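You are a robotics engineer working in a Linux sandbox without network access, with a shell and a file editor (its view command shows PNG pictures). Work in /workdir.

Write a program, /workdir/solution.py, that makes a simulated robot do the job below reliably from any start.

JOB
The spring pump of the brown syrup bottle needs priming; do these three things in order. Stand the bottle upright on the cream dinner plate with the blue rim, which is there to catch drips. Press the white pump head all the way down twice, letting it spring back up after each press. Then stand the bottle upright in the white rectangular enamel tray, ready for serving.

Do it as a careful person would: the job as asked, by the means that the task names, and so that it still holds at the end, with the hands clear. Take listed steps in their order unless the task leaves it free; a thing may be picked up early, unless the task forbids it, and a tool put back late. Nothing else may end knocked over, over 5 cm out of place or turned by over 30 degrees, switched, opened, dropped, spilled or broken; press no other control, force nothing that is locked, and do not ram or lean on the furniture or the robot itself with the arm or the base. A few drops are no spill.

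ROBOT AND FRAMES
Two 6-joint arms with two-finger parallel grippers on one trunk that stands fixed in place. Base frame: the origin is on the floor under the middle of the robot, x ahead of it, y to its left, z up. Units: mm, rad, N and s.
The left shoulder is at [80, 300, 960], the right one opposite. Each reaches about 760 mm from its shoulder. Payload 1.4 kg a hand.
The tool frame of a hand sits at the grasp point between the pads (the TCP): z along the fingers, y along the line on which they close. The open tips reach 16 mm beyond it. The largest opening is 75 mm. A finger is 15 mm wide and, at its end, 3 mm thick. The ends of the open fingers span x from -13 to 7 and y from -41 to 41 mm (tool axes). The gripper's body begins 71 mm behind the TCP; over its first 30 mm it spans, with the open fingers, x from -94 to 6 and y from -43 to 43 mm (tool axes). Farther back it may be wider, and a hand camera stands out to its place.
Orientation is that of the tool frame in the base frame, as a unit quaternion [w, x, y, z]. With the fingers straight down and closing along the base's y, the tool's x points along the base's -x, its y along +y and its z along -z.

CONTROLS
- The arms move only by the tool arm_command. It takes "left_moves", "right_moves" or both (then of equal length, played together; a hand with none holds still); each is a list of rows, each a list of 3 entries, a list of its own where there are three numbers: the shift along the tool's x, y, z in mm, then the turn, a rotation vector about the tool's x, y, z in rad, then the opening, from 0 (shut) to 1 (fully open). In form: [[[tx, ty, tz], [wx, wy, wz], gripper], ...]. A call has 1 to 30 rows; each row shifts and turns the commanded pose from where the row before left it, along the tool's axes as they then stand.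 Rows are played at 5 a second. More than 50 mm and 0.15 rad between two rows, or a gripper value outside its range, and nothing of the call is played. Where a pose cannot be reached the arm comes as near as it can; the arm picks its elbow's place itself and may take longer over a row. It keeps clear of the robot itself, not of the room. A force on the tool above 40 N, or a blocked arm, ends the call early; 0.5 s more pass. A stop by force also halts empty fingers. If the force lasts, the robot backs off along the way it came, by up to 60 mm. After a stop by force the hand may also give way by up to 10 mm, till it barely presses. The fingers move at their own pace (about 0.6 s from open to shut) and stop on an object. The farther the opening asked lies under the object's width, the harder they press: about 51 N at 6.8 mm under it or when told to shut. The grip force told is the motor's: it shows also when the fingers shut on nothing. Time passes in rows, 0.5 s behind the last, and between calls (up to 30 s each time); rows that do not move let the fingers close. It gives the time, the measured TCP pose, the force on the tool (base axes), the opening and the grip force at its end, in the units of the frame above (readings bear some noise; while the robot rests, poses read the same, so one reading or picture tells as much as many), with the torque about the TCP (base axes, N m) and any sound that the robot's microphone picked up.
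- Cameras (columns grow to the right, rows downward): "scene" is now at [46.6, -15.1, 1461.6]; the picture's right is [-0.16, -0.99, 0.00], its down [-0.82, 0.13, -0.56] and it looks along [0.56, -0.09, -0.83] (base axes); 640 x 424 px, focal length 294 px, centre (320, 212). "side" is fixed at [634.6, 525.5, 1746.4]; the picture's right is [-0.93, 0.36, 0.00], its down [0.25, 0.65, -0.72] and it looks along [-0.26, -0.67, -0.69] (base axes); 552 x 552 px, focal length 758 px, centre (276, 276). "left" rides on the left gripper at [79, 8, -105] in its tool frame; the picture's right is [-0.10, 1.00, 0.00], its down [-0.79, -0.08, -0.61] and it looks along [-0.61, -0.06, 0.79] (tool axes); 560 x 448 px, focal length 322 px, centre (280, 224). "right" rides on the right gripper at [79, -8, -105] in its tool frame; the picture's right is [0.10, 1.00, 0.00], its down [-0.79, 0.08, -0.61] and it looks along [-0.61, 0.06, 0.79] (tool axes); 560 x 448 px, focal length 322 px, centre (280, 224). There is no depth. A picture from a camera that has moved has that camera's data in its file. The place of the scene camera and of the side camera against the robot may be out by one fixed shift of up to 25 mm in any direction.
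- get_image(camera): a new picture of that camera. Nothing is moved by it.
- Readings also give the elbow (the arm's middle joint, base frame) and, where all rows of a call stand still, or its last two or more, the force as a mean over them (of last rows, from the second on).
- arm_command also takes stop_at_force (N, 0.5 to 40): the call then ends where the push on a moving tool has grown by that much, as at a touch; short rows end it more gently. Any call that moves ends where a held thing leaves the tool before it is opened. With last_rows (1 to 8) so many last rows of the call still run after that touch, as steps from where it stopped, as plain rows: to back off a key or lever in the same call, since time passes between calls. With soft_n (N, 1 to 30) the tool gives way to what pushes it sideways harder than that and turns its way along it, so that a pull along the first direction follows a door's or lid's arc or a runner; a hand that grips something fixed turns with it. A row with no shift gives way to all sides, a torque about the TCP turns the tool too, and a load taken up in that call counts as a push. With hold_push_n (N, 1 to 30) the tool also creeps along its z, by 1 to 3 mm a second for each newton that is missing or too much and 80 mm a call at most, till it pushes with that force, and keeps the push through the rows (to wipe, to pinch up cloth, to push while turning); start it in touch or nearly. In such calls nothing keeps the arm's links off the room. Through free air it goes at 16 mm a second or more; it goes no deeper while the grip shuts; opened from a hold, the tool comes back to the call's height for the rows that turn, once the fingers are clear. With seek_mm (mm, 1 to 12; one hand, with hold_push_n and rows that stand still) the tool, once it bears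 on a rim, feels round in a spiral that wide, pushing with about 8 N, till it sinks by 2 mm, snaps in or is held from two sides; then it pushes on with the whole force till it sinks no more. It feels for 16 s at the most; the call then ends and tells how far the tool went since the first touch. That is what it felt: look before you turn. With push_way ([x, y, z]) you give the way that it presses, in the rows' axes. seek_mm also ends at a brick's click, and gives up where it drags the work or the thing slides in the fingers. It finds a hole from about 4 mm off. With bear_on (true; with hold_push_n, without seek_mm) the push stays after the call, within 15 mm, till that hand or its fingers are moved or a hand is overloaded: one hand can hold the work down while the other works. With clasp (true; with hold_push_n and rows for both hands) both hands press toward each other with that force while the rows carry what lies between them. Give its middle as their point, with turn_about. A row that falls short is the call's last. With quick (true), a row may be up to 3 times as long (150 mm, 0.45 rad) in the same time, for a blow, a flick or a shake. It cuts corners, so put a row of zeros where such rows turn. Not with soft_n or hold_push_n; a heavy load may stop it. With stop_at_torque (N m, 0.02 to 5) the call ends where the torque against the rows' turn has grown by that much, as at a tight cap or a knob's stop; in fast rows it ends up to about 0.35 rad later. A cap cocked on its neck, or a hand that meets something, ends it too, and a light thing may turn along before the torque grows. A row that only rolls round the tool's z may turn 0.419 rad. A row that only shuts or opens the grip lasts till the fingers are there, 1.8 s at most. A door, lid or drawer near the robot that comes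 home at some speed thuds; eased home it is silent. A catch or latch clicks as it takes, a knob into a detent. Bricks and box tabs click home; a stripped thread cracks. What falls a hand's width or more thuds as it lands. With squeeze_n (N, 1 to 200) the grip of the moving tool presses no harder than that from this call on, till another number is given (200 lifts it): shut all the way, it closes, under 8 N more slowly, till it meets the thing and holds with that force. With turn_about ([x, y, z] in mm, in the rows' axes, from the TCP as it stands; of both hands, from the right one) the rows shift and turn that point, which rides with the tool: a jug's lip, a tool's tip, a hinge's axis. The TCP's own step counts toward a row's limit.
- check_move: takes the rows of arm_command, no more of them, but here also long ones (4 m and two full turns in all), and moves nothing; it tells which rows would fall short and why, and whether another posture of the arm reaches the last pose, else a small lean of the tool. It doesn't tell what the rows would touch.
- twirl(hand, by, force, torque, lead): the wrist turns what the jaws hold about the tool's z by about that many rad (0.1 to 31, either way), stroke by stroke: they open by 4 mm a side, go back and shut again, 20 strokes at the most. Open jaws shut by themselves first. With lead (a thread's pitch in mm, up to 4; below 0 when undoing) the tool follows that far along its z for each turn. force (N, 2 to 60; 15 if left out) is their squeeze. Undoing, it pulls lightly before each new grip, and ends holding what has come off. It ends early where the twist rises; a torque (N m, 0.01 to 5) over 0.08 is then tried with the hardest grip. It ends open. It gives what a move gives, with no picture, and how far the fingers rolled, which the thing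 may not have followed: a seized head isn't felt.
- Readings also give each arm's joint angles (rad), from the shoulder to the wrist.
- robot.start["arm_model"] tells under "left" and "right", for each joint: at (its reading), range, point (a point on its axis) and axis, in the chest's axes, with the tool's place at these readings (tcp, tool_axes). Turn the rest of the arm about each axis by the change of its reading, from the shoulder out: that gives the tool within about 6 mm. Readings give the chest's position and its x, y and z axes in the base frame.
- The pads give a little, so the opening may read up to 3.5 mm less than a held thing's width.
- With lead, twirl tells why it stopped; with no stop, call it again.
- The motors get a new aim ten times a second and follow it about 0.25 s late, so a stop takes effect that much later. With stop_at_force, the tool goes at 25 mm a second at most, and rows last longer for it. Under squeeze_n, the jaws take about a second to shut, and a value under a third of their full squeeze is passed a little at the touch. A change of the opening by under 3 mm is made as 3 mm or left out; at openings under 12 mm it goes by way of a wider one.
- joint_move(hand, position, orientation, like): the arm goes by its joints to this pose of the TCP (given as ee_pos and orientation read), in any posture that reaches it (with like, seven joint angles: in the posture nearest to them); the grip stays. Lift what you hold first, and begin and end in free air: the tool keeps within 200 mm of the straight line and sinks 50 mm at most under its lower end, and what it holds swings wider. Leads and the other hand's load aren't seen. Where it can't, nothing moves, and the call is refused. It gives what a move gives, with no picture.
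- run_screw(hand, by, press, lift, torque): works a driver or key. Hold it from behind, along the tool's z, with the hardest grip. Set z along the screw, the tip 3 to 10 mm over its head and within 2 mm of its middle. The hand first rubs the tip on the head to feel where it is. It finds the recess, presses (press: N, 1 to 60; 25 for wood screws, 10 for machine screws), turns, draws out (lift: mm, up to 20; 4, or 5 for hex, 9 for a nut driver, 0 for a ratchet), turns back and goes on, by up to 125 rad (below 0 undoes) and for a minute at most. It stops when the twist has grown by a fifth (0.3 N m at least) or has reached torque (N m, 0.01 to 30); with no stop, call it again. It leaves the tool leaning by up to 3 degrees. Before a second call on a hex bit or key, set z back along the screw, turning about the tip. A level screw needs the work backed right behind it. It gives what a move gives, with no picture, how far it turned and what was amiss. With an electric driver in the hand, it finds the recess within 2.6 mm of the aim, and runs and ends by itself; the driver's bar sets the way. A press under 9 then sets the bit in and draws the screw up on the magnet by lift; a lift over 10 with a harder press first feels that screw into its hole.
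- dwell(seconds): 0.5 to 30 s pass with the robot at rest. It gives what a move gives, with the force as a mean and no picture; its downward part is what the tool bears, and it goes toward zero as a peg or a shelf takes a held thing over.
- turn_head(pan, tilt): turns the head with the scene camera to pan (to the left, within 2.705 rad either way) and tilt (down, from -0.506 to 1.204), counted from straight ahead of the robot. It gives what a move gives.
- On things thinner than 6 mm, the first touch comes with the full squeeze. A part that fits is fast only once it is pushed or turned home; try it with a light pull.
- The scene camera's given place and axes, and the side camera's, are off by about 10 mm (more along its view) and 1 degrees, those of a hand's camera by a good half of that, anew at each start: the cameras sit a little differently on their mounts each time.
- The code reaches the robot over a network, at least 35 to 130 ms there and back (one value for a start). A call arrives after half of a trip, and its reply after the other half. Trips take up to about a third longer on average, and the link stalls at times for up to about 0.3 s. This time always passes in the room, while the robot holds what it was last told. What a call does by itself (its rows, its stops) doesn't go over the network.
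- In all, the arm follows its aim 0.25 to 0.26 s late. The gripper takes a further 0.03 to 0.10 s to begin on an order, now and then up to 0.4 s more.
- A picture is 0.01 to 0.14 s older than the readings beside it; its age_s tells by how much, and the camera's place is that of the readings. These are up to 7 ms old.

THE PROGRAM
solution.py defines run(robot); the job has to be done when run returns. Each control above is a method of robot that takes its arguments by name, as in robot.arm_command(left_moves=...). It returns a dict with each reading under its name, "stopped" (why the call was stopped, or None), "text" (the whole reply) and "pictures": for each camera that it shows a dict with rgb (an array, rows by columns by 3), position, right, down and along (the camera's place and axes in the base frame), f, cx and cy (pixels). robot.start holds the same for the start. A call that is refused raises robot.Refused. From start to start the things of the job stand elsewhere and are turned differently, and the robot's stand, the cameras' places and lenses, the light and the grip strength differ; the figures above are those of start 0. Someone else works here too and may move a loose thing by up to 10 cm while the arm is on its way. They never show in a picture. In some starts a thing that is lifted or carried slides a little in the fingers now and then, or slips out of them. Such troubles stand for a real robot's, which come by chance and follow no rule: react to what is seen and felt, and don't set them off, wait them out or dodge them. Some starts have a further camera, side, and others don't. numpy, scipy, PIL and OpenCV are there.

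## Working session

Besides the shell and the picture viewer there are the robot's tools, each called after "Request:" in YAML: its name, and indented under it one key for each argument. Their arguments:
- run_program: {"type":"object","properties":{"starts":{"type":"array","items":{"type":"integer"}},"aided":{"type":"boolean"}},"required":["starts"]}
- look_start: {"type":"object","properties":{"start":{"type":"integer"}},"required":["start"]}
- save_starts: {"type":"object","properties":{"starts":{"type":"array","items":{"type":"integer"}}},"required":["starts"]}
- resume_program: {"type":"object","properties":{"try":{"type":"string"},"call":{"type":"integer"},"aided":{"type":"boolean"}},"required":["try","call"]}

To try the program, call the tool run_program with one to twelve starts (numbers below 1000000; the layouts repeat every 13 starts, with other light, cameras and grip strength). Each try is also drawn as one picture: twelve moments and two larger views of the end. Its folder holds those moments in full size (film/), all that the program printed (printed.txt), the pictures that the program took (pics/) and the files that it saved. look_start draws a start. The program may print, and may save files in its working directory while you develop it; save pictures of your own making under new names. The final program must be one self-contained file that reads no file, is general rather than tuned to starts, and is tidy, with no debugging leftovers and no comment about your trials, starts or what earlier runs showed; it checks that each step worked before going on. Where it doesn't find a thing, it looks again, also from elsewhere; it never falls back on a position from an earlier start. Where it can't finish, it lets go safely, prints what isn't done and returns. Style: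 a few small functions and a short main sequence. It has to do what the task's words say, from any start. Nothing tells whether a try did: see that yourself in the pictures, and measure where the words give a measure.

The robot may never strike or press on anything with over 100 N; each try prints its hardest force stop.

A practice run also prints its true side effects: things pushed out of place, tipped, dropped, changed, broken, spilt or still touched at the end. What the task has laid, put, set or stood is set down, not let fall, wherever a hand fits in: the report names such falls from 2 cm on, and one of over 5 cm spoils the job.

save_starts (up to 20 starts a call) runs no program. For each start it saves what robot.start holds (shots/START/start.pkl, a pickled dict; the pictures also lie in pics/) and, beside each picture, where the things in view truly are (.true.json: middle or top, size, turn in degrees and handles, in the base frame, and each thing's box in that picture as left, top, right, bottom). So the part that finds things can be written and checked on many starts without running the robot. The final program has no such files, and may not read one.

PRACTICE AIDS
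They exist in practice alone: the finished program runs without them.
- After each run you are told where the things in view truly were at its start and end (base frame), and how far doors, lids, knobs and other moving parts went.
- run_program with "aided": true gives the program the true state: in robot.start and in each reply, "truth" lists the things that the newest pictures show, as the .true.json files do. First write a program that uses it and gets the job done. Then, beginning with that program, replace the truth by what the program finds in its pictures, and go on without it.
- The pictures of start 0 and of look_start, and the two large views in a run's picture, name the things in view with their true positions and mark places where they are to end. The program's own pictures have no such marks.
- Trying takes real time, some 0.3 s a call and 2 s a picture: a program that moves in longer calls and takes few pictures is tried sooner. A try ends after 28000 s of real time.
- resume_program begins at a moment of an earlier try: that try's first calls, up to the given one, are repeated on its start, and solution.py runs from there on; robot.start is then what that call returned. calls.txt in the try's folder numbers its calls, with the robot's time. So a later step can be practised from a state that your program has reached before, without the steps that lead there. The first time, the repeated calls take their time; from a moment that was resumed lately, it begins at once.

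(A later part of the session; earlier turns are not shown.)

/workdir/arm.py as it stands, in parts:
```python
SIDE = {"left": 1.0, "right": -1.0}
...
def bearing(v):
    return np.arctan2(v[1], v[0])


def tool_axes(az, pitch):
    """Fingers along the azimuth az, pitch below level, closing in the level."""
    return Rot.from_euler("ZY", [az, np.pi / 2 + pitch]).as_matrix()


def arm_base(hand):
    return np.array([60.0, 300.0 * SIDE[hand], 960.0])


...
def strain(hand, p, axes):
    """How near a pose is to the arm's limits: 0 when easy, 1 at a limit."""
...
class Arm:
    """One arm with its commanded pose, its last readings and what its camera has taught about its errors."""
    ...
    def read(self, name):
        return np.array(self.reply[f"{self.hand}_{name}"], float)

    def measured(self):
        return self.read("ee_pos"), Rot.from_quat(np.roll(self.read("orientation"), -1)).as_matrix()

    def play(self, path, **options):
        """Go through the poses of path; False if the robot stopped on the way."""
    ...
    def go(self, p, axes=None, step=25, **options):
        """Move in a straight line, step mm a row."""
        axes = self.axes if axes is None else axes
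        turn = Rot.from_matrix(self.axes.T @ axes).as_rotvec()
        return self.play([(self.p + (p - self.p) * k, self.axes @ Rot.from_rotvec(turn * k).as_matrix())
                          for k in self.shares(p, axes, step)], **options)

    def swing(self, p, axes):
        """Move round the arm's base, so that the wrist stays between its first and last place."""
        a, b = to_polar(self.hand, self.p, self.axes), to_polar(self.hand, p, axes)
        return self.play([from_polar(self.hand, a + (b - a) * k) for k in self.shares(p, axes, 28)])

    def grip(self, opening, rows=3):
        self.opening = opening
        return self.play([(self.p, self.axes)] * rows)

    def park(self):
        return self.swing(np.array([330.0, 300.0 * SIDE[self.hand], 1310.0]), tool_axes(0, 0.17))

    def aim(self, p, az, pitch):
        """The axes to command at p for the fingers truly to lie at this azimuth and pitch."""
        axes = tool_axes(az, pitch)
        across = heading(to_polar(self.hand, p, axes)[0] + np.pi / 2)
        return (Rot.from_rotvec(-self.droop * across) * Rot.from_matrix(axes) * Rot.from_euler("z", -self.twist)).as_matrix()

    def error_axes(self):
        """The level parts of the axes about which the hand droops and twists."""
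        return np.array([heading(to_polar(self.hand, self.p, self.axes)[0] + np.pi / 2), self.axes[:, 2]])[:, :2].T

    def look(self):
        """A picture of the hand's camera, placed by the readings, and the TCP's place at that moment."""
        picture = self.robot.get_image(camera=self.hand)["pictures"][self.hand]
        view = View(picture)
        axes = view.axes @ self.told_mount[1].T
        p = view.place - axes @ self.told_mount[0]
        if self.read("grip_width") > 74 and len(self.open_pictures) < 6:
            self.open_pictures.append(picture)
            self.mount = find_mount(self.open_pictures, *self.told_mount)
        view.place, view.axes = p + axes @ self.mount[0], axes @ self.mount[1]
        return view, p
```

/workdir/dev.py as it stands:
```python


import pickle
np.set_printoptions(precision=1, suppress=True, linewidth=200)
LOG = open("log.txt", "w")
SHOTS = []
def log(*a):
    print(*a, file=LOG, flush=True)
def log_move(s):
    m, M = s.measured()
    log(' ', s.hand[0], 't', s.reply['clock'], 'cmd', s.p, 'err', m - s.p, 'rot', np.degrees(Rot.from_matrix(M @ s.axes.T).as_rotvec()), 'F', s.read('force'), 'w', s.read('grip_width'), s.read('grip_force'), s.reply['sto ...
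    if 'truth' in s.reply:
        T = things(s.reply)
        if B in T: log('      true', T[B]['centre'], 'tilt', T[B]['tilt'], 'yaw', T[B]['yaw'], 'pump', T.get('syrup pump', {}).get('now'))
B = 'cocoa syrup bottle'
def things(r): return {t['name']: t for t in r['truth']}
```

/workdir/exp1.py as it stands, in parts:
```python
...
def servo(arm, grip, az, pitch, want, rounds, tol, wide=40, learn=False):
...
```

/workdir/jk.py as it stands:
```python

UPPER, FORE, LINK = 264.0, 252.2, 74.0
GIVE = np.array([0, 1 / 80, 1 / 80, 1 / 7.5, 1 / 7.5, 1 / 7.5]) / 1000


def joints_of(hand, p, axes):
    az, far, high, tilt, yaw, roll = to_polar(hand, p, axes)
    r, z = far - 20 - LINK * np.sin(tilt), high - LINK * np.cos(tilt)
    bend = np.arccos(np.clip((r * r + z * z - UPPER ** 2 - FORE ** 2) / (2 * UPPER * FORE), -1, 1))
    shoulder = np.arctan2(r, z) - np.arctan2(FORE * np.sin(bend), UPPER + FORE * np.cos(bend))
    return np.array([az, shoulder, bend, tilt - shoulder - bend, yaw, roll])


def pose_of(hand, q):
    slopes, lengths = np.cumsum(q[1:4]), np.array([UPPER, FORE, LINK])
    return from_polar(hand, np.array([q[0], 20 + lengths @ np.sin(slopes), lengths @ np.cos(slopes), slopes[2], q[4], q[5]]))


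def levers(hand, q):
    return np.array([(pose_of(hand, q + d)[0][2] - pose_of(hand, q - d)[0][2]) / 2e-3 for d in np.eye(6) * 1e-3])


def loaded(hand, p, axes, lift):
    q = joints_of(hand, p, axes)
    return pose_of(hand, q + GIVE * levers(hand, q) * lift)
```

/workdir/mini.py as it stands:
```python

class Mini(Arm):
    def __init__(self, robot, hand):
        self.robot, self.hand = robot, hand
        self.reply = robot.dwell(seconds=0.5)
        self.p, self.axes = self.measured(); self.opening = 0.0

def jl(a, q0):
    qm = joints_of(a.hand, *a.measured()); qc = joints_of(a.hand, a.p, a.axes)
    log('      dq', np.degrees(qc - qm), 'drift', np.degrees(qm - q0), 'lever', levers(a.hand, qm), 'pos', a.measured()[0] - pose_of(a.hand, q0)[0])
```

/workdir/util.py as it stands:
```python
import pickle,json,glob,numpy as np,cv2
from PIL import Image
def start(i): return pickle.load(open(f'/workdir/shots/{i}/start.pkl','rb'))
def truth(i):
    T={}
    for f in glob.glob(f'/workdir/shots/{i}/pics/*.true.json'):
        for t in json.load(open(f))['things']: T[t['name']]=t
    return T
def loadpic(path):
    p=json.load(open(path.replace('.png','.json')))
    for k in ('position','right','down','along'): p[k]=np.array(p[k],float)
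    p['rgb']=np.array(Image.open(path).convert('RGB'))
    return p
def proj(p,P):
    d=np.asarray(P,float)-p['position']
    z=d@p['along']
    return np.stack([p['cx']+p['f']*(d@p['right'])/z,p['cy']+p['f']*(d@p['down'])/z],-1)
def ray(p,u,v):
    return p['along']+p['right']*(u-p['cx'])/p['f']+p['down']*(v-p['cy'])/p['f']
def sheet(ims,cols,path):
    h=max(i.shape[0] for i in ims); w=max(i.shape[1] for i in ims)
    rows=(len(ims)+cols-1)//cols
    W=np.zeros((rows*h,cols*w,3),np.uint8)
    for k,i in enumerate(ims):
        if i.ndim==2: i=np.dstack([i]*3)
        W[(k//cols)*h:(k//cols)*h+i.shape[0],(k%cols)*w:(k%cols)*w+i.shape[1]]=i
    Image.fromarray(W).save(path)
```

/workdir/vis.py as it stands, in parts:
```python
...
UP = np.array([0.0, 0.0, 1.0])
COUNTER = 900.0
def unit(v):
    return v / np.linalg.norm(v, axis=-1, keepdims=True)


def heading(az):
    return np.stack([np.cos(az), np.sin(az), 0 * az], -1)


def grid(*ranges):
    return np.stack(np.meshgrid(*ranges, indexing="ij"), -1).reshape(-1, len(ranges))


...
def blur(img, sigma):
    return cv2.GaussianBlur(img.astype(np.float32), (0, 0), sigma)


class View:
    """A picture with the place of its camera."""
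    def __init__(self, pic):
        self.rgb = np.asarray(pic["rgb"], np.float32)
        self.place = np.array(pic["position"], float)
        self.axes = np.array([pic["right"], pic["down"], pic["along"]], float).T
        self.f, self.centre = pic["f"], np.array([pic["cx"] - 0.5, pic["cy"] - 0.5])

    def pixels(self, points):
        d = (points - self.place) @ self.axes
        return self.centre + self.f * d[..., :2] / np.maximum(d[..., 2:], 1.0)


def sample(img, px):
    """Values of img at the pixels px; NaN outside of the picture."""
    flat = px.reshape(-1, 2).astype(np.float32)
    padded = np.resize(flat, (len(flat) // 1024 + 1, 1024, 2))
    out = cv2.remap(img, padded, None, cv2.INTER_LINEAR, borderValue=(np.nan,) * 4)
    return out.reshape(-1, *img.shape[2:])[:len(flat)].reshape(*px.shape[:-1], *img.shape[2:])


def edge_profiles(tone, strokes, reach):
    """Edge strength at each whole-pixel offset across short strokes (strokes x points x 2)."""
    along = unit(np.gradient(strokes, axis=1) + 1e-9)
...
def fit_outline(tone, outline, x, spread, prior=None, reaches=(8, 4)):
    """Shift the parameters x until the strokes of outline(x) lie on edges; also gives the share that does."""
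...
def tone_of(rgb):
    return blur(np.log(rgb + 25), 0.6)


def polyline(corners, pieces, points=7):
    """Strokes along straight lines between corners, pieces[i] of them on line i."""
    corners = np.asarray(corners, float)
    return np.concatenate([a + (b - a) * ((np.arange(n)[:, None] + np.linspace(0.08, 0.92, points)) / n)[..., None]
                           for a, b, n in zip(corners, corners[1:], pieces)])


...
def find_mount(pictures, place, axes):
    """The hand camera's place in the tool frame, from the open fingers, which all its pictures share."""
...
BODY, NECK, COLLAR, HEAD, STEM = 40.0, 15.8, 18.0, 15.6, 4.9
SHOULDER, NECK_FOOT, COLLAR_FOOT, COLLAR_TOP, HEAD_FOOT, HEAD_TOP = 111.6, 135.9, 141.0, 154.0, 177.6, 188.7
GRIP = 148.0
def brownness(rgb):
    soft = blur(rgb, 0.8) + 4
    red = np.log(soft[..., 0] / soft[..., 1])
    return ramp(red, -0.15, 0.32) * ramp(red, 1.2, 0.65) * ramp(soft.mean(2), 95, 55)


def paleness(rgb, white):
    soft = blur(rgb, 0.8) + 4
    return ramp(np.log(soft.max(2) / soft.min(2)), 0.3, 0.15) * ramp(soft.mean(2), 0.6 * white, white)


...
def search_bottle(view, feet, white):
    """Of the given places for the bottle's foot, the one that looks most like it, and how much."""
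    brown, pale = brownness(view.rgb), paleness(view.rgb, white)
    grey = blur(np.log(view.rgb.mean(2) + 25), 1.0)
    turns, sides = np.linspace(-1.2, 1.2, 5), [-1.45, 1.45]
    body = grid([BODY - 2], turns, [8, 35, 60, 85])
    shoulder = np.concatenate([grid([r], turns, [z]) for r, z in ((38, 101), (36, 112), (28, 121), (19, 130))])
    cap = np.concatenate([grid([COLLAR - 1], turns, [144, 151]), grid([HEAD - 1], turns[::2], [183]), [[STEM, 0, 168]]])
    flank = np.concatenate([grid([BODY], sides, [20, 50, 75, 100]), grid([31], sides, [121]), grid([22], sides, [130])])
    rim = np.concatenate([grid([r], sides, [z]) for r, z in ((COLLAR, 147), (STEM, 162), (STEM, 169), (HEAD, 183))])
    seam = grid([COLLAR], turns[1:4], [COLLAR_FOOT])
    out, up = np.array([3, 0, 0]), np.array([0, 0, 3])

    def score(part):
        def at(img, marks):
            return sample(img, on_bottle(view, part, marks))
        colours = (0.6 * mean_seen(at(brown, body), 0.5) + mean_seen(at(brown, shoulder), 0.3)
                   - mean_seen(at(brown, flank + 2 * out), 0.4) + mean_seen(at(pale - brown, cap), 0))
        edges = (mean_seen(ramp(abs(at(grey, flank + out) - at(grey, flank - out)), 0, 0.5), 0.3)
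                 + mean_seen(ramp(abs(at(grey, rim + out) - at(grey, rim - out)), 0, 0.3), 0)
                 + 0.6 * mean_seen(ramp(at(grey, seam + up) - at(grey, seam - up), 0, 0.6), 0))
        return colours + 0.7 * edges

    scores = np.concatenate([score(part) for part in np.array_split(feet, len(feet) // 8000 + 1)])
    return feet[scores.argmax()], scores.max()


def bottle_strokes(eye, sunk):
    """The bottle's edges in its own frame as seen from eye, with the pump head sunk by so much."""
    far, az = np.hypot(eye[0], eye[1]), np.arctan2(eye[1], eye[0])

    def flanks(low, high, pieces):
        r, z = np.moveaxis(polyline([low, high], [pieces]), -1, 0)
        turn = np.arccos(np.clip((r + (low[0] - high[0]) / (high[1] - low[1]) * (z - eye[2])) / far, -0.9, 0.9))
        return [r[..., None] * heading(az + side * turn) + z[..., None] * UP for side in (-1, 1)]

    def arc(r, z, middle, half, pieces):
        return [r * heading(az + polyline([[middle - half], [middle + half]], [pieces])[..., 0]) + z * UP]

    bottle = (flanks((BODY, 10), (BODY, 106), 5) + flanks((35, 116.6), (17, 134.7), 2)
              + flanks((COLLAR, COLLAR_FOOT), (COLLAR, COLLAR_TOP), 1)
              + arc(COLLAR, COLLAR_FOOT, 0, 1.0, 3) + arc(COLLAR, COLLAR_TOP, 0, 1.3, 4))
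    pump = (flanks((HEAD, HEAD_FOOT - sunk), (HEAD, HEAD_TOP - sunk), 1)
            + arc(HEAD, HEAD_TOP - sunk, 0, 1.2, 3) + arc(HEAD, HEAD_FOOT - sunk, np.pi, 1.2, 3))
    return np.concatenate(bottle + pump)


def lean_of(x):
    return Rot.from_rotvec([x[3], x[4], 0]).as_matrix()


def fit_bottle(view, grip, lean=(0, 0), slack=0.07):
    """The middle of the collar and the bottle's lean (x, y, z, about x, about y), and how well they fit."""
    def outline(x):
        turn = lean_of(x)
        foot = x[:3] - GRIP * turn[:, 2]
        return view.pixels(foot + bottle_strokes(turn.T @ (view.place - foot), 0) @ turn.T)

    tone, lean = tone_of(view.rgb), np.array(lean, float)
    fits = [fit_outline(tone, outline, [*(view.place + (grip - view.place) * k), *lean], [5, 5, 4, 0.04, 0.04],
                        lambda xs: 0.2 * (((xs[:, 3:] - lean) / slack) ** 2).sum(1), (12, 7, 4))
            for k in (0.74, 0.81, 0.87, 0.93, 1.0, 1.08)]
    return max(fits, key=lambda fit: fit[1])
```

```bash
cd /workdir
python - <<'E'
import re
s=open('/workdir/vis.py').read()
s=s.replace('''        self.f, self.centre = pic["f"], np.array([pic["cx"] - 0.5, pic["cy"] - 0.5])
''','''        self.f, self.centre = pic["f"], np.array([pic["cx"] - 0.5, pic["cy"] - 0.5])
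        self.hidden = np.zeros(self.rgb.shape[:2], np.uint8)
''')
s=s.replace('''np.maximum(d[..., 2:], 1.0)

''','''np.maximum(d[..., 2:], 1.0)

    def hide(self, points):
        """Leave out the part of the picture that a body with these corners covers."""
        corners = np.clip(self.pixels(points), -3000, 3000).round().astype(np.int32)
        cv2.fillConvexPoly(self.hidden, cv2.convexHull(corners), 1)

    def visible(self, img):
        img = img.copy()
        img[self.hidden > 0] = np.nan
        return img

''')
s=s[:s.index('def bottle_strokes')]
s=s.replace('''    brown, pale = brownness(view.rgb), paleness(view.rgb, white)
    grey = blur(np.log(view.rgb.mean(2) + 25), 1.0)
''','''    brown, pale = view.visible(brownness(view.rgb)), view.visible(paleness(view.rgb, white))
    grey = view.visible(blur(np.log(view.rgb.mean(2) + 25), 1.0))
''')
s+='''def bottle_strokes(eye, sunk):
    """The bottle's edges in its own frame as they lie for eye, with the pump head sunk by so much."""
    far, az = np.hypot(eye[0], eye[1]), np.arctan2(eye[1], eye[0])
    low, top = HEAD_FOOT - sunk, HEAD_TOP - sunk

    def flanks(start, end, pieces):
        r, z = np.moveaxis(polyline([start, end], [pieces]), -1, 0)
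        turn = np.arccos(np.clip((r + (start[0] - end[0]) / (end[1] - start[1]) * (z - eye[2])) / far, -0.9, 0.9))
        return [r[..., None] * heading(az + side * turn) + z[..., None] * UP for side in (-1, 1)]

    def arc(r, z, middle):
        return [r * heading(az + polyline([[middle - 1.2], [middle + 1.2]], [3])[..., 0]) + z * UP]

    return np.concatenate(
        flanks((BODY, 10), (BODY, 106), 5) + flanks((35, 116.6), (17, 134.7), 2)
        + flanks((COLLAR, COLLAR_FOOT), (COLLAR, COLLAR_TOP), 2) + flanks((STEM, COLLAR_TOP), (STEM, low), 2)
        + flanks((HEAD, low), (HEAD, top), 2) + arc(COLLAR, COLLAR_FOOT, 0) + arc(COLLAR, COLLAR_TOP, 0)
        + arc(COLLAR, COLLAR_TOP, np.pi) + arc(HEAD, low, 0) + arc(HEAD, low, np.pi) + arc(HEAD, top, 0)
        + arc(HEAD, top, np.pi))


def in_sight(strokes, eye, sunk):
    """Which of the bottle's strokes the bottle itself does not hide from eye."""
    heights = np.repeat([SHOULDER, NECK_FOOT, COLLAR_FOOT, COLLAR_TOP, HEAD_FOOT - sunk, HEAD_TOP - sunk], 2)
    radii = [BODY, BODY, NECK, NECK, NECK, COLLAR, COLLAR, STEM, STEM, HEAD, HEAD, 0]
    rays = strokes[:, 1::2, None] + unit(eye - strokes[:, 1::2, None]) * np.arange(2, 90, 2)[:, None]
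    return (np.hypot(rays[..., 0], rays[..., 1]) > np.interp(rays[..., 2], heights, radii) - 0.7).all((1, 2))


def lean_of(x):
    return Rot.from_rotvec([x[3], x[4], 0]).as_matrix()


def fit_bottle(view, grips, lean=(0, 0), slack=0.07, sunk=0.0):
    """From guesses of the collar's middle, the best fit (x, y, z, lean about x and y) and its support."""
    def posed(x):
        turn = lean_of(x)
        foot = x[:3] - GRIP * turn[:, 2]
        return foot, turn, turn.T @ (view.place - foot)

    def fit(x):
        eye = posed(x)[2]
        shown = in_sight(bottle_strokes(eye, sunk), eye, sunk)

        def outline(x):
            foot, turn, eye = posed(x)
            return view.pixels(foot + bottle_strokes(eye, sunk)[shown] @ turn.T)
        return fit_outline(tone, outline, x, [5, 5, 4, 0.04, 0.04],
                           lambda xs: 0.2 * (((xs[:, 3:] - lean) / slack) ** 2).sum(1), (12, 7, 4))

    tone, lean = view.visible(tone_of(view.rgb)), np.array(lean, float)
    return max((fit(np.array([*grip, *lean])) for grip in grips), key=lambda found: found[1])
'''
open('/workdir/vis.py','w').write(s)
E
cat > t_above.py <<'E'
import sys,time
exec(open('vis.py').read()); exec(open('arm.py').read())
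from util import *
np.set_printoptions(precision=1,suppress=True,linewidth=200)
FINGER=np.array([(-38,0,-29.6),(-6,0,17),(6,0,17),(12,0,-55),(-38,0,-71),(6,3,17),(6,17,-34),(12,17,-55)],float)
def prep(run,st):
    s=start(st); pic=s['pictures']['right']; v=View(pic)
    p=np.array(s['right_ee_pos']); A=Rot.from_quat(np.roll(s['right_orientation'],-1)).as_matrix()
    told=A.T@(v.place-p),A.T@v.axes
    f=sorted(glob.glob(f'runs/{run}/pics/*_right.png'))[:5]
    return told,find_mount([loadpic(x) for x in f],*told)
ims=[]
for run,st,items in (('005_start2',2,[('014',75),('021',75),('024',35),('027',35),('033',35),('056',0),('063',0),('074',0),('087',0)]),('006_start8',8,[('009',75),('013',0),('015',0),('017',0),('019',0),('022',0)]),('006_start7',7,[('009',75),('013',0),('015',0)])):
    told,mount=prep(run,st)
    for n,w in items:
        pic=loadpic(f'runs/{run}/pics/{n}_right.png'); view=View(pic)
        axes=view.axes@told[1].T; p=view.place-axes@told[0]
        view.place,view.axes=p+axes@mount[0],axes@mount[1]
        for sg in (1,-1): view.hide(p+((FINGER+[0,w/2,0])*[1,sg,1])@axes.T)
        t=time.time()
        turn=Rot.from_euler('z',bearing(axes[:,2])).as_matrix()
        offs=grid(np.arange(-30,130,6.),np.arange(-50,50,3.5),np.arange(-120,30,3.))
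        foot,score=search_bottle(view,p-GRIP*UP+offs@turn.T,90); g=foot+GRIP*UP
        x,sup=fit_bottle(view,[view.place+(g-view.place)*k for k in (0.74,0.81,0.87,0.93,1,1.08,1.16)])
        print(run,n,turn.T@(g-p),turn.T@(x[:3]-p),np.degrees(x[3:]),'%.2f %.2f  %.1fs'%(score,sup,time.time()-t))
        im=pic['rgb'].copy(); im[view.hidden>0]=im[view.hidden>0]*0.6+[0,0,80]
        T=lean_of(x); ft=x[:3]-GRIP*T[:,2]; eye=T.T@(view.place-ft); S=bottle_strokes(eye,0); S=S[in_sight(S,eye,0)]
        for s in view.pixels(ft+S@T.T): cv2.polylines(im,[(s*16).astype(np.int32)],False,(0,255,0),1,cv2.LINE_AA,4)
        ims.append(im[0:380,120:440])
sheet(ims,6,'pics/v1.png')
E
python t_above.py
```

```text
005_start2 014 [48.   2.5  9. ] [36.4 -0.8  5.8] [ 6.2 -3.8] 2.71 0.62  0.7s
005_start2 021 [30.   2.5 24. ] [-1.2 -0.4  2.5] [ 7.5 -1.4] 2.57 0.57  0.6s
005_start2 024 [-12. -50. -45.] [-19.9 -50.  -46.7] [ 2.2 -2.5] 2.43 0.36  0.6s
005_start2 027 [-30. -50. -36.] [-16.5 -55.4 -35. ] [ 4.  -0.7] 2.35 0.38  0.6s
005_start2 033 [-12.    9.5  -3. ] [-39.    5.1 -16. ] [ 0. -0.] 2.42 0.49  0.6s
005_start2 056 [ 60.   6. -78.] [ 14.3   0.1 -63.3] [2.4 0.6] 2.67 0.67  0.6s
005_start2 063 [  6.   6. -60.] [  8.5   6.2 -62.4] [2.3 1.6] 2.70 0.69  0.6s
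005_start2 074 [ -0.  -1. -54.] [ -3.6   0.6 -54.2] [3.8 0.2] 2.82 0.65  0.6s
005_start2 087 [ 60.    2.5 -51. ] [ -8.5  -0.3 -51.3] [2.9 4.3] 2.83 0.56  0.6s
006_start8 009 [ 126.    6. -102.] [108.9   4.2 -94.2] [2.  0.3] 3.41 0.70  0.6s
006_start8 013 [  6.   6. -72.] [ 25.5   5.1 -96.1] [ 1.3 -0.1] 2.60 0.61  0.6s
006_start8 015 [ -0.   6. -60.] [  1.7   6.  -64.2] [ 1.2 -0.6] 2.82 0.48  0.6s
006_start8 017 [-12.  -8. -57.] [-16.   -0.8 -47.6] [ 3.5 -1. ] 2.26 0.18  0.6s
006_start8 019 [ 30. -15. -81.] [ 10.5  -4.8 -78.9] [-3.6 -0.2] 2.45 0.23  0.6s
006_start8 022 [ 24.   -4.5 -93. ] [ -8.4  -1.7 -55.9] [ 4.1 -7.1] 2.54 0.48  0.6s
006_start7 009 [  96.    -4.5 -111. ] [  96.    -3.5 -113.8] [-2.4  2.7] 2.49 0.75  0.6s
006_start7 013 [ -0.   -4.5 -72. ] [ 20.2  -4.4 -93.8] [-0.8  3.6] 2.66 0.65  0.6s
006_start7 015 [ -6.  -1. -63.] [ -8.2  -4.  -63.3] [-1.5  2.3] 2.51 0.66  0.6s
```

View /workdir/pics/v1.png

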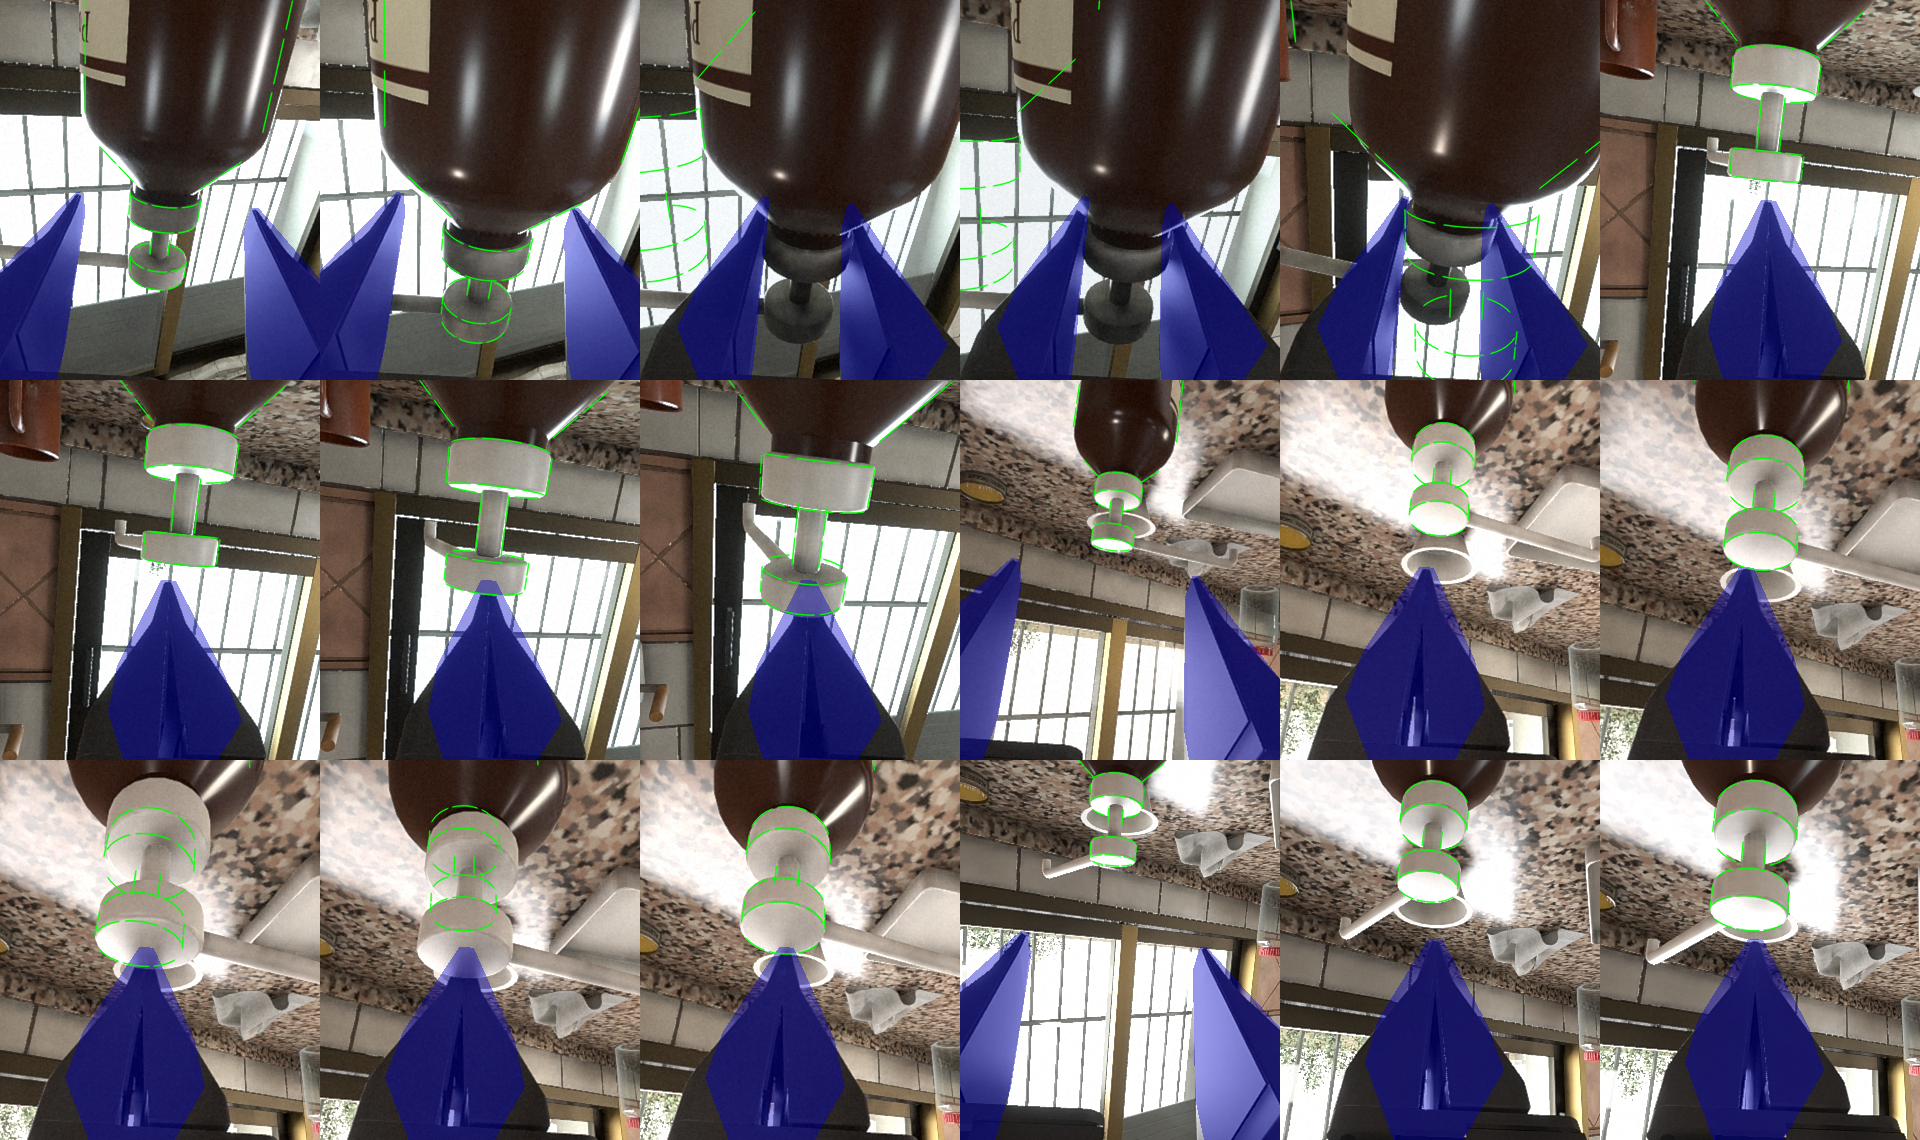

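```bash
cd /workdir && cat > exp3.py <<'E'

def jm(a, p, R):
    a.reply = a.robot.joint_move(hand=a.hand, position=p.tolist(), orientation=np.roll(Rot.from_matrix(R).as_quat(), 1).tolist(), like=a.read('joint angles').tolist())
    a.p, a.axes = p, R

def step(a, p, R, gain=1.0):
    m = a.measured()[0]
    q = joints_of(a.hand, m, R); c = GIVE @ levers(a.hand, q) ** 2
    a.load += gain * (a.z - m[2]) / c
    a.z = m[2] + np.clip(p[2] - m[2], -12, 12)
    jm(a, *loaded(a.hand, np.array([p[0], p[1], a.z]), R, a.load))
    m, M = a.measured(); T = things(a.reply).get(B, {})
    log('t', a.reply['clock'], 'load %.1f' % a.load, 'off', m - p, 'rot', np.degrees(Rot.from_matrix(M @ R.T).as_rotvec()), 'F', a.read('force'), a.read('grip_width'), T.get('centre'), T.get('tilt'), a.reply['stopped'] or '')

def run(robot):
    a = Mini(robot, 'right'); a.load = 0; a.z = a.p[2]
    p0, R0 = a.p.copy(), a.axes.copy()
    for k in range(20):
        step(a, p0 + 55 * UP, R0)
        if a.measured()[0][2] > p0[2] + 50: break
    p1 = p0 + [105, -211, 0]; R1 = Rot.from_euler('z', -0.4).as_matrix() @ R0
    for k in np.arange(1, 13) / 12:
        step(a, p0 + (p1 - p0) * k + 55 * UP, Rot.from_euler('z', -0.4 * k).as_matrix() @ R0, 0.5)
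    for k in range(20):
        step(a, p1 - 40 * UP, R1)
        if a.load < 0.8: break
    a.go(*a.measured()); a.grip(0.7); a.grip(1)
E
cat vis.py arm.py jk.py dev.py mini.py exp3.py > solution.py
```

```text
(no output)
```

Request:
resume_program:
  try: "005_start2"
  call: 19
  aided: true

```text
start 2: the program ran to its end; ended at 59 s after 39 calls; force stops 0; side effects: none; picture: runs/010_start2/film.png
truly, at the start (base frame, mm): cocoa syrup bottle middle [501.0, 35.0, 977.0], turned 20.0 degrees; dirty plate middle [606.0, -176.0, 912.0], turned 163.0 degrees; syrup pump middle [509.0, 13.0, 1080.0], slid to -0.0 (shut 0.0, open 16.0); enamel tray middle [494.0, 437.0, 915.0], turned -83.0 degrees; right window cupboard door middle [408.0, -304.0, 504.0], turned to 0.0 degrees (shut 0.0, open 88.0); top kitchen drawer middle [610.0, 573.0, 752.0], slid to 0.0 (shut 0.0, open 432.0); left window cupboard door middle [408.0, 139.0, 503.0], turned to 0.0 degrees (shut 0.0, open 100.0)
truly, at the end (base frame, mm): cocoa syrup bottle middle [613.0, -169.0, 982.0], turned -2.0 degrees; dirty plate middle [606.0, -176.0, 912.0], turned 163.0 degrees; syrup pump middle [612.0, -192.0, 1085.0], slid to -0.0 (shut 0.0, open 16.0); enamel tray middle [494.0, 437.0, 915.0], turned -83.0 degrees; dirty mug middle [821.0, -280.0, 948.0], turned 180.0 degrees; tin of board oil middle [860.0, -100.0, 911.0], turned -90.0 degrees; kitchen roll middle [880.0, -440.0, 1015.0], turned -90.0 degrees; white tub middle [800.0, 191.0, 925.0], turned -90.0 degrees
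truly, parts that move: syrup pump slides from 0 (shut) to 16 (open) mm: -0 at the start, -0 to -0 on the way, -0 at the end; right window cupboard door turns from 0 (shut) to 88 (open) degrees: 0 at the start, 0 to 0 on the way, 0 at the end; top kitchen drawer slides from 0 (shut) to 432 (open) mm: 0 at the start, 0 to 0 on the way, 0 at the end; left window cupboard door turns from 0 (shut) to 100 (open) degrees: 0 at the start, 0 to 0 on the way, 0 at the end
```

```bash
cd /workdir && cat runs/010_start2/log.txt | cut -c1-190
```

```text
t 27.7 load 0.0 off [ -0.6   1.1 -53.7] rot [-0.4  0.7  0.2] F [-1.2 -0.5 -4.3] 34.7 [501.0, 35.0, 977.0] 0 
t 28.5 load 0.8 off [ -0.2   0.8 -53.2] rot [-0.4  0.7  0.1] F [-1.8 -0.4 -5.1] 34.7 [501.0, 35.0, 977.0] 0 
t 29.3 load 1.7 off [  0.1   0.3 -52.8] rot [-0.4  0.8  0.1] F [-0.7 -0.8 -4.6] 34.7 [501.0, 35.0, 977.0] 1 
t 30.1 load 2.6 off [ -0.4   0.9 -52.5] rot [-0.5  0.8  0.2] F [ 0.5  0.1 -2.1] 34.7 [501.0, 35.0, 977.0] 1 
t 30.9 load 3.5 off [  0.1   0.3 -51.6] rot [-0.4  0.8 -0. ] F [ 1.3  1.  -4.4] 34.7 [501.0, 35.0, 977.0] 1 
t 31.7 load 4.4 off [  0.1   0.3 -51.1] rot [-0.5  0.6  0.1] F [-1.3 -0.6 -8.1] 34.7 [500.0, 35.0, 978.0] 1 
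t 32.5 load 5.3 off [  0.4  -0.1 -50.8] rot [-0.3  0.6  0.1] F [ 1.6  0.5 -5.1] 34.7 [501.0, 35.0, 978.0] 1 
t 33.3 load 6.2 off [  0.7   1.1 -46.9] rot [ 0.3 -0.1  0.1] F [ 0.8  0.3 -8.3] 34.7 [502.0, 36.0, 981.0] 0 
t 34.1 load 6.8 off [  2.9   1.9 -39.9] rot [ 0.9 -0.8 -0. ] F [ 0.2  0.2 -9.2] 34.7 [505.0, 39.0, 987.0] 1 
t 34.9 load 7.2 off [  4.    3.7 -25.1] rot [ 1.9 -1.8  0.1] F [ 0.8  0.3 -8.4] 34.7 [508.0, 41.0, 1002.0] 2 
t 35.7 load 7.0 off [  4.2   4.2 -12.5] rot [ 1.8 -1.7 -0. ] F [ 0.4 -0.5 -9.8] 34.7 [508.0, 42.0, 1015.0] 2 
t 36.5 load 7.0 off [ 4.9  4.4 -0.2] rot [ 1.8 -1.7 -0. ] F [  0.7   0.2 -10. ] 34.7 [509.0, 42.0, 1027.0] 2 
t 37.3 load 7.0 off [4.6 5.2 6.1] rot [ 1.8 -1.9  0.1] F [ 1.5  2.3 -7.7] 34.7 [516.0, 27.0, 1034.0] 3 
t 38.1 load 6.7 off [5.7 5.7 6.2] rot [ 1.9 -2.1  0.2] F [ 2.7  3.1 -6.7] 34.7 [526.0, 10.0, 1035.0] 3 
t 38.9 load 6.5 off [5.9 5.1 4.1] rot [ 1.3 -1.5  0.2] F [ 5.4  4.2 -4. ] 34.7 [534.0, -9.0, 1033.0] 2 
t 39.7 load 6.3 off [5.9 5.  1.3] rot [ 1.  -1.3  0.1] F [ 5.6  4.1 -6.3] 34.7 [543.0, -27.0, 1030.0] 2 
t 40.5 load 6.3 off [5.4 4.4 1.4] rot [ 1.  -1.3 -0.1] F [ 1.7  1.  -3.8] 34.7 [551.0, -45.0, 1031.0] 2 
t 41.3 load 6.2 off [5.5 2.7 0.2] rot [ 0.9 -1.3 -0.2] F [ 8.4  4.5 -5.9] 34.7 [560.0, -64.0, 1030.0] 1 
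t 42.1 load 6.2 off [ 4.   2.9 -1.1] rot [ 0.7 -1.  -0.1] F [ 0.8  1.  -8. ] 34.7 [567.0, -81.0, 1029.0] 1 
t 42.9 load 6.3 off [ 3.2  2.4 -1.3] rot [ 0.5 -1.1 -0.2] F [ 4.7  3.  -7.3] 34.7 [574.0, -99.0, 1029.0] 1 
t 43.7 load 6.3 off [ 1.4  1.6 -1.3] rot [ 0.5 -0.9 -0.1] F [-4.8 -3.2 -9.4] 34.7 [582.0, -118.0, 1029.0] 1 
t 44.5 load 6.4 off [ 0.6 -0.5  4.9] rot [ 0.9 -1.7 -0.3] F [-2.5  0.6 -7.6] 34.7 [591.0, -137.0, 1035.0] 2 
t 45.3 load 6.2 off [-0.6 -0.7  5.5] rot [ 1.  -1.8 -0.2] F [-10.7  -3.5 -10.3] 34.7 [598.0, -154.0, 1036.0] 2 
t 46.1 load 6.0 off [-0.6 -0.3  3.4] rot [ 0.6 -1.4  0.2] F [-10.9  -3.1 -10.6] 34.7 [606.0, -171.0, 1034.0] 2 
t 46.9 load 5.7 off [ 0.8  0.4 94.4] rot [ 0.6 -1.4  0. ] F [ 2.6  0.3 -3.7] 34.7 [608.0, -171.0, 1030.0] 2 
t 47.7 load 5.1 off [-0.7  1.1 83. ] rot [ 0.2 -0.1  0. ] F [ 0.1  0.2 -3.9] 34.7 [605.0, -172.0, 1019.0] 1 
t 48.5 load 5.0 off [-1.5  1.6 69.2] rot [-0.1  0.6  0.3] F [-3.6 -1.3 -3.5] 34.7 [603.0, -172.0, 1006.0] 1 
t 49.3 load 5.2 off [-0.5  1.2 57.6] rot [0.  0.  0.3] F [ 1.2  1.2 -4.2] 34.7 [605.0, -172.0, 994.0] 0 
t 50.1 load 5.1 off [-0.6  0.9 45.8] rot [0.  0.2 0.2] F [ 0.3  0.6 -5.1] 34.7 [604.0, -172.0, 982.0] 0 
t 50.9 load 5.1 off [ 0.9  2.4 46.5] rot [ 0.6 -1.7  0.4] F [ 3.5  1.1 -1.8] 34.7 [608.0, -170.0, 983.0] 2 
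t 51.7 load 4.2 off [ 0.9  1.3 46.1] rot [ 0.6 -1.6  0.2] F [ 0.2  0.3 -1.3] 34.7 [608.0, -170.0, 983.0] 2 
t 52.5 load 3.3 off [ 0.8  1.6 45.4] rot [ 0.5 -1.5  0.1] F [-1.6 -0.2 -1.3] 34.7 [608.0, -170.0, 983.0] 2 
t 53.4 load 2.4 off [ 0.9  1.2 44.9] rot [ 0.5 -1.5  0.3] F [0.9 0.7 0.9] 34.7 [608.0, -170.0, 983.0] 2 
t 54.1 load 1.5 off [ 0.7  1.4 44.4] rot [ 0.5 -1.4  0.3] F [-1.2  0.8  1.8] 34.7 [608.0, -170.0, 983.0] 2 
t 54.9 load 0.7 off [ 0.6  1.7 43.9] rot [ 0.5 -1.4  0.4] F [-0.8 -0.7  0.6] 34.7 [608.0, -170.0, 983.0] 2 
  r t 55.7 cmd [ 611.2 -172.4 1056.5] err [0.1 0.8 0.2] rot [-0.1 -0.   0.1] F [-0.4  0.3 -0.5] w 34.7 57.1  
      true [608.0, -170.0, 983.0] tilt 2 yaw -2.0 pump -0.0
  r t 57.1 cmd [ 611.2 -172.4 1056.5] err [0.2 0.4 0.2] rot [-0.1 -0.   0.1] F [1.1 1.4 0.5] w 52.7 0.2  
      true [613.0, -169.0, 982.0] tilt 0 yaw -2.0 pump -0.0
  r t 58.5 cmd [ 611.2 -172.4 1056.5] err [0.2 0.3 0.2] rot [-0.1 -0.   0.1] F [1.1 0.3 1. ] w 74.6 0.1  
      true [613.0, -169.0, 982.0] tilt 0 yaw -2.0 pump -0.0
```

```bash
cd /workdir
python - <<'E'
s=open('/workdir/arm.py').read()
s=s.replace('''        view.place, view.axes = p + axes @ self.mount[0], axes @ self.mount[1]
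''','''        view.place, view.axes = p + axes @ self.mount[0], axes @ self.mount[1]
        for side in (1, -1):
            view.hide(p + ((FINGER + [0, self.read("grip_width") / 2, 0]) * [1, side, 1]) @ axes.T)
''')
s=s.replace('''WRIST = ''','''FINGER = np.array([(-38, 0, -30), (-6, 0, 17), (6, 0, 17), (12, 0, -55), (-38, 0, -71), (6, 3, 17), (12, 17, -40)])
WRIST = ''',1)
open('/workdir/arm.py','w').write(s)
E
cat > exp2.py <<'E'

def sight(arm, grip, wide):
    view, p = arm.look()
    lean = -arm.error_axes() @ [arm.droop, arm.twist]
    turn = Rot.from_euler("z", bearing(arm.axes[:, 2])).as_matrix()
    x, support = fit_bottle(view, [grip], lean)
    if support < 0.55:
        offsets = grid(np.arange(-wide, wide + 1, 6.0), np.arange(-wide, wide + 1, 3.5), np.arange(-45, 46, 3.0))
        foot, score = search_bottle(view, grip - GRIP * UP + offsets @ turn.T, 90); g = foot + GRIP * UP
        x, support = fit_bottle(view, [grip] + [view.place + (g - view.place) * k for k in (0.74, 0.81, 0.87, 0.93, 1, 1.08, 1.16)], lean)
    offset = lean_of(x).T @ (x[:3] - p)
    log('sight', turn.T @ offset, 'sup %.2f mount %.2f' % (support, arm.mount[2]), 'lean', np.degrees(np.linalg.solve(arm.error_axes(), -x[3:])))
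    if support < 0.45: raise Trouble
    return offset, x, p

def run(robot):
    T = things(robot.start)
    arms = {h: Arm(robot, h) for h in SIDE}
    for a in arms.values():
        a.park(); a.look()
    a = arms['right']
    grip = np.array(T[B]['centre'][:2] + [COUNTER + GRIP])
    az = bearing(grip - arm_base(a.hand)); u = heading(az)
    for pitch in np.radians(np.arange(40, 5, -5)):
        if strain(a.hand, grip + 75 * UP, tool_axes(az, pitch + 0.1)) < 0.8: break
    log('pitch', np.degrees(pitch), 'D', np.linalg.norm((grip - arm_base(a.hand))[:2]))
    p = grip - 110 * u + 80 * UP
    a.swing(p + 40 * UP, a.aim(p, az, pitch - 0.2)); a.look(); a.go(p)
    tip = tool_axes(az, pitch) @ [6, 0, 16]
    try:
        offset, x, p = sight(a, grip, 100); grip = p + offset
        a.droop, a.twist = np.linalg.solve(a.error_axes(), -x[3:])
        a.opening = 0
        grip = servo(a, grip, az, pitch, (HEAD_TOP - GRIP + 20) * UP - tip - 30 * u, 1, 2.5)
        grip = servo(a, grip, az, pitch, (HEAD_TOP - GRIP + 15) * UP - tip, 2, 2.5, 100)
        grip = servo(a, grip, az, pitch, (HEAD_TOP - GRIP + 6) * UP - tip, 4, 2.5)
    except Trouble: return
    p0, R0 = a.p, a.axes
    q0 = joints_of(a.hand, *a.measured()); log('q', q0)
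    for F in (4, 8, 11, 14, 18, 22, 26, 30):
        a.play([(a.p, a.axes)] * 12, hold_push_n=F, push_way=(a.axes.T @ -UP).tolist(), bear_on=True)
        log('F', F, 'pos', a.measured()[0] - pose_of(a.hand, q0)[0])
        if F in (14, 30): a.look()
        if a.reply['stopped']: break
    a.go(a.p + 10 * UP, step=5); a.go(a.p + 20 * UP, step=5); a.look()
E
cat vis.py arm.py jk.py dev.py exp1.py exp2.py > solution.py
```

```text
(no output)
```

Request:
run_program:
  starts: [8,2,4]
  aided: true

```text
start 8: the program ran to its end; ended at 40 s after 31 calls; force stops 0; side effects: spilled 3 ml or g; picture: runs/011_start8/film.png
truly, at the start (base frame, mm): cocoa syrup bottle middle [413.0, -80.0, 977.0], turned -163.0 degrees; dirty plate middle [431.0, -315.0, 912.0], turned 98.0 degrees; syrup pump middle [406.0, -58.0, 1080.0], slid to -0.0 (shut 0.0, open 16.0); enamel tray middle [459.0, 268.0, 915.0], turned 115.0 degrees; white tub middle [672.0, 110.0, 925.0], turned -90.0 degrees
truly, at the end (base frame, mm): cocoa syrup bottle middle [388.0, -142.0, 977.0], turned -159.0 degrees; dirty plate middle [431.0, -315.0, 912.0], turned 98.0 degrees; syrup pump middle [380.0, -121.0, 1080.0], slid to -0.0 (shut 0.0, open 16.0); enamel tray middle [459.0, 268.0, 915.0], turned 115.0 degrees; white tub middle [672.0, 110.0, 925.0], turned -90.0 degrees; dirty mug middle [771.0, -280.0, 948.0], turned 180.0 degrees; tin of board oil middle [810.0, -100.0, 911.0], turned -90.0 degrees
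truly, parts that move: syrup pump slides from 0 (shut) to 16 (open) mm: -0 at the start, -0 to 4.6 on the way, -0 at the end

start 2: the program ran to its end; ended at 39 s after 29 calls; force stops 0; side effects: none; picture: runs/011_start2/film.png
truly, at the start (base frame, mm): cocoa syrup bottle middle [501.0, 35.0, 977.0], turned 20.0 degrees; dirty plate middle [606.0, -176.0, 912.0], turned 163.0 degrees; syrup pump middle [509.0, 13.0, 1080.0], slid to -0.0 (shut 0.0, open 16.0); enamel tray middle [494.0, 437.0, 915.0], turned -83.0 degrees; right window cupboard door middle [408.0, -304.0, 504.0], turned to 0.0 degrees (shut 0.0, open 88.0); top kitchen drawer middle [610.0, 573.0, 752.0], slid to 0.0 (shut 0.0, open 432.0); left window cupboard door middle [408.0, 139.0, 503.0], turned to 0.0 degrees (shut 0.0, open 100.0)
truly, at the end (base frame, mm): cocoa syrup bottle middle [501.0, 35.0, 977.0], turned 20.0 degrees; dirty plate middle [606.0, -176.0, 912.0], turned 163.0 degrees; syrup pump middle [509.0, 13.0, 1080.0], slid to -0.0 (shut 0.0, open 16.0); enamel tray middle [494.0, 437.0, 915.0], turned -83.0 degrees; white tub middle [800.0, 191.0, 925.0], turned -90.0 degrees; tin of board oil middle [860.0, -100.0, 911.0], turned -90.0 degrees
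truly, parts that move: syrup pump slides from 0 (shut) to 16 (open) mm: -0 at the start, -0 to 0.9 on the way, -0 at the end; right window cupboard door turns from 0 (shut) to 88 (open) degrees: 0 at the start, 0 to 0 on the way, 0 at the end; top kitchen drawer slides from 0 (shut) to 432 (open) mm: 0 at the start, 0 to 0 on the way, 0 at the end; left window cupboard door turns from 0 (shut) to 100 (open) degrees: 0 at the start, 0 to 0 on the way, 0 at the end

start 4: the program ran to its end; ended at 16 s after 11 calls; force stops 0; side effects: none; picture: runs/011_start4/film.png
truly, at the start (base frame, mm): cocoa syrup bottle middle [608.0, -24.0, 977.0], turned 89.0 degrees; dirty plate middle [473.0, -305.0, 912.0], turned 95.0 degrees; syrup pump middle [631.0, -24.0, 1080.0], slid to -0.0 (shut 0.0, open 16.0); enamel tray middle [459.0, 285.0, 915.0], turned 43.0 degrees; top kitchen drawer middle [560.0, 523.0, 752.0], slid to 0.0 (shut 0.0, open 432.0)
truly, at the end (base frame, mm): cocoa syrup bottle middle [608.0, -24.0, 977.0], turned 89.0 degrees; dirty plate middle [473.0, -305.0, 912.0], turned 95.0 degrees; syrup pump middle [631.0, -24.0, 1080.0], slid to -0.0 (shut 0.0, open 16.0); enamel tray middle [459.0, 285.0, 915.0], turned 43.0 degrees; white tub middle [750.0, 88.0, 925.0], turned -90.0 degrees; tin of board oil middle [810.0, -150.0, 911.0], turned -90.0 degrees; dirty mug middle [771.0, -330.0, 948.0], turned 180.0 degrees
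truly, parts that move: syrup pump slides from 0 (shut) to 16 (open) mm: -0 at the start, -0 to -0 on the way, -0 at the end; top kitchen drawer slides from 0 (shut) to 432 (open) mm: 0 at the start, 0 to 0 on the way, 0 at the end
```

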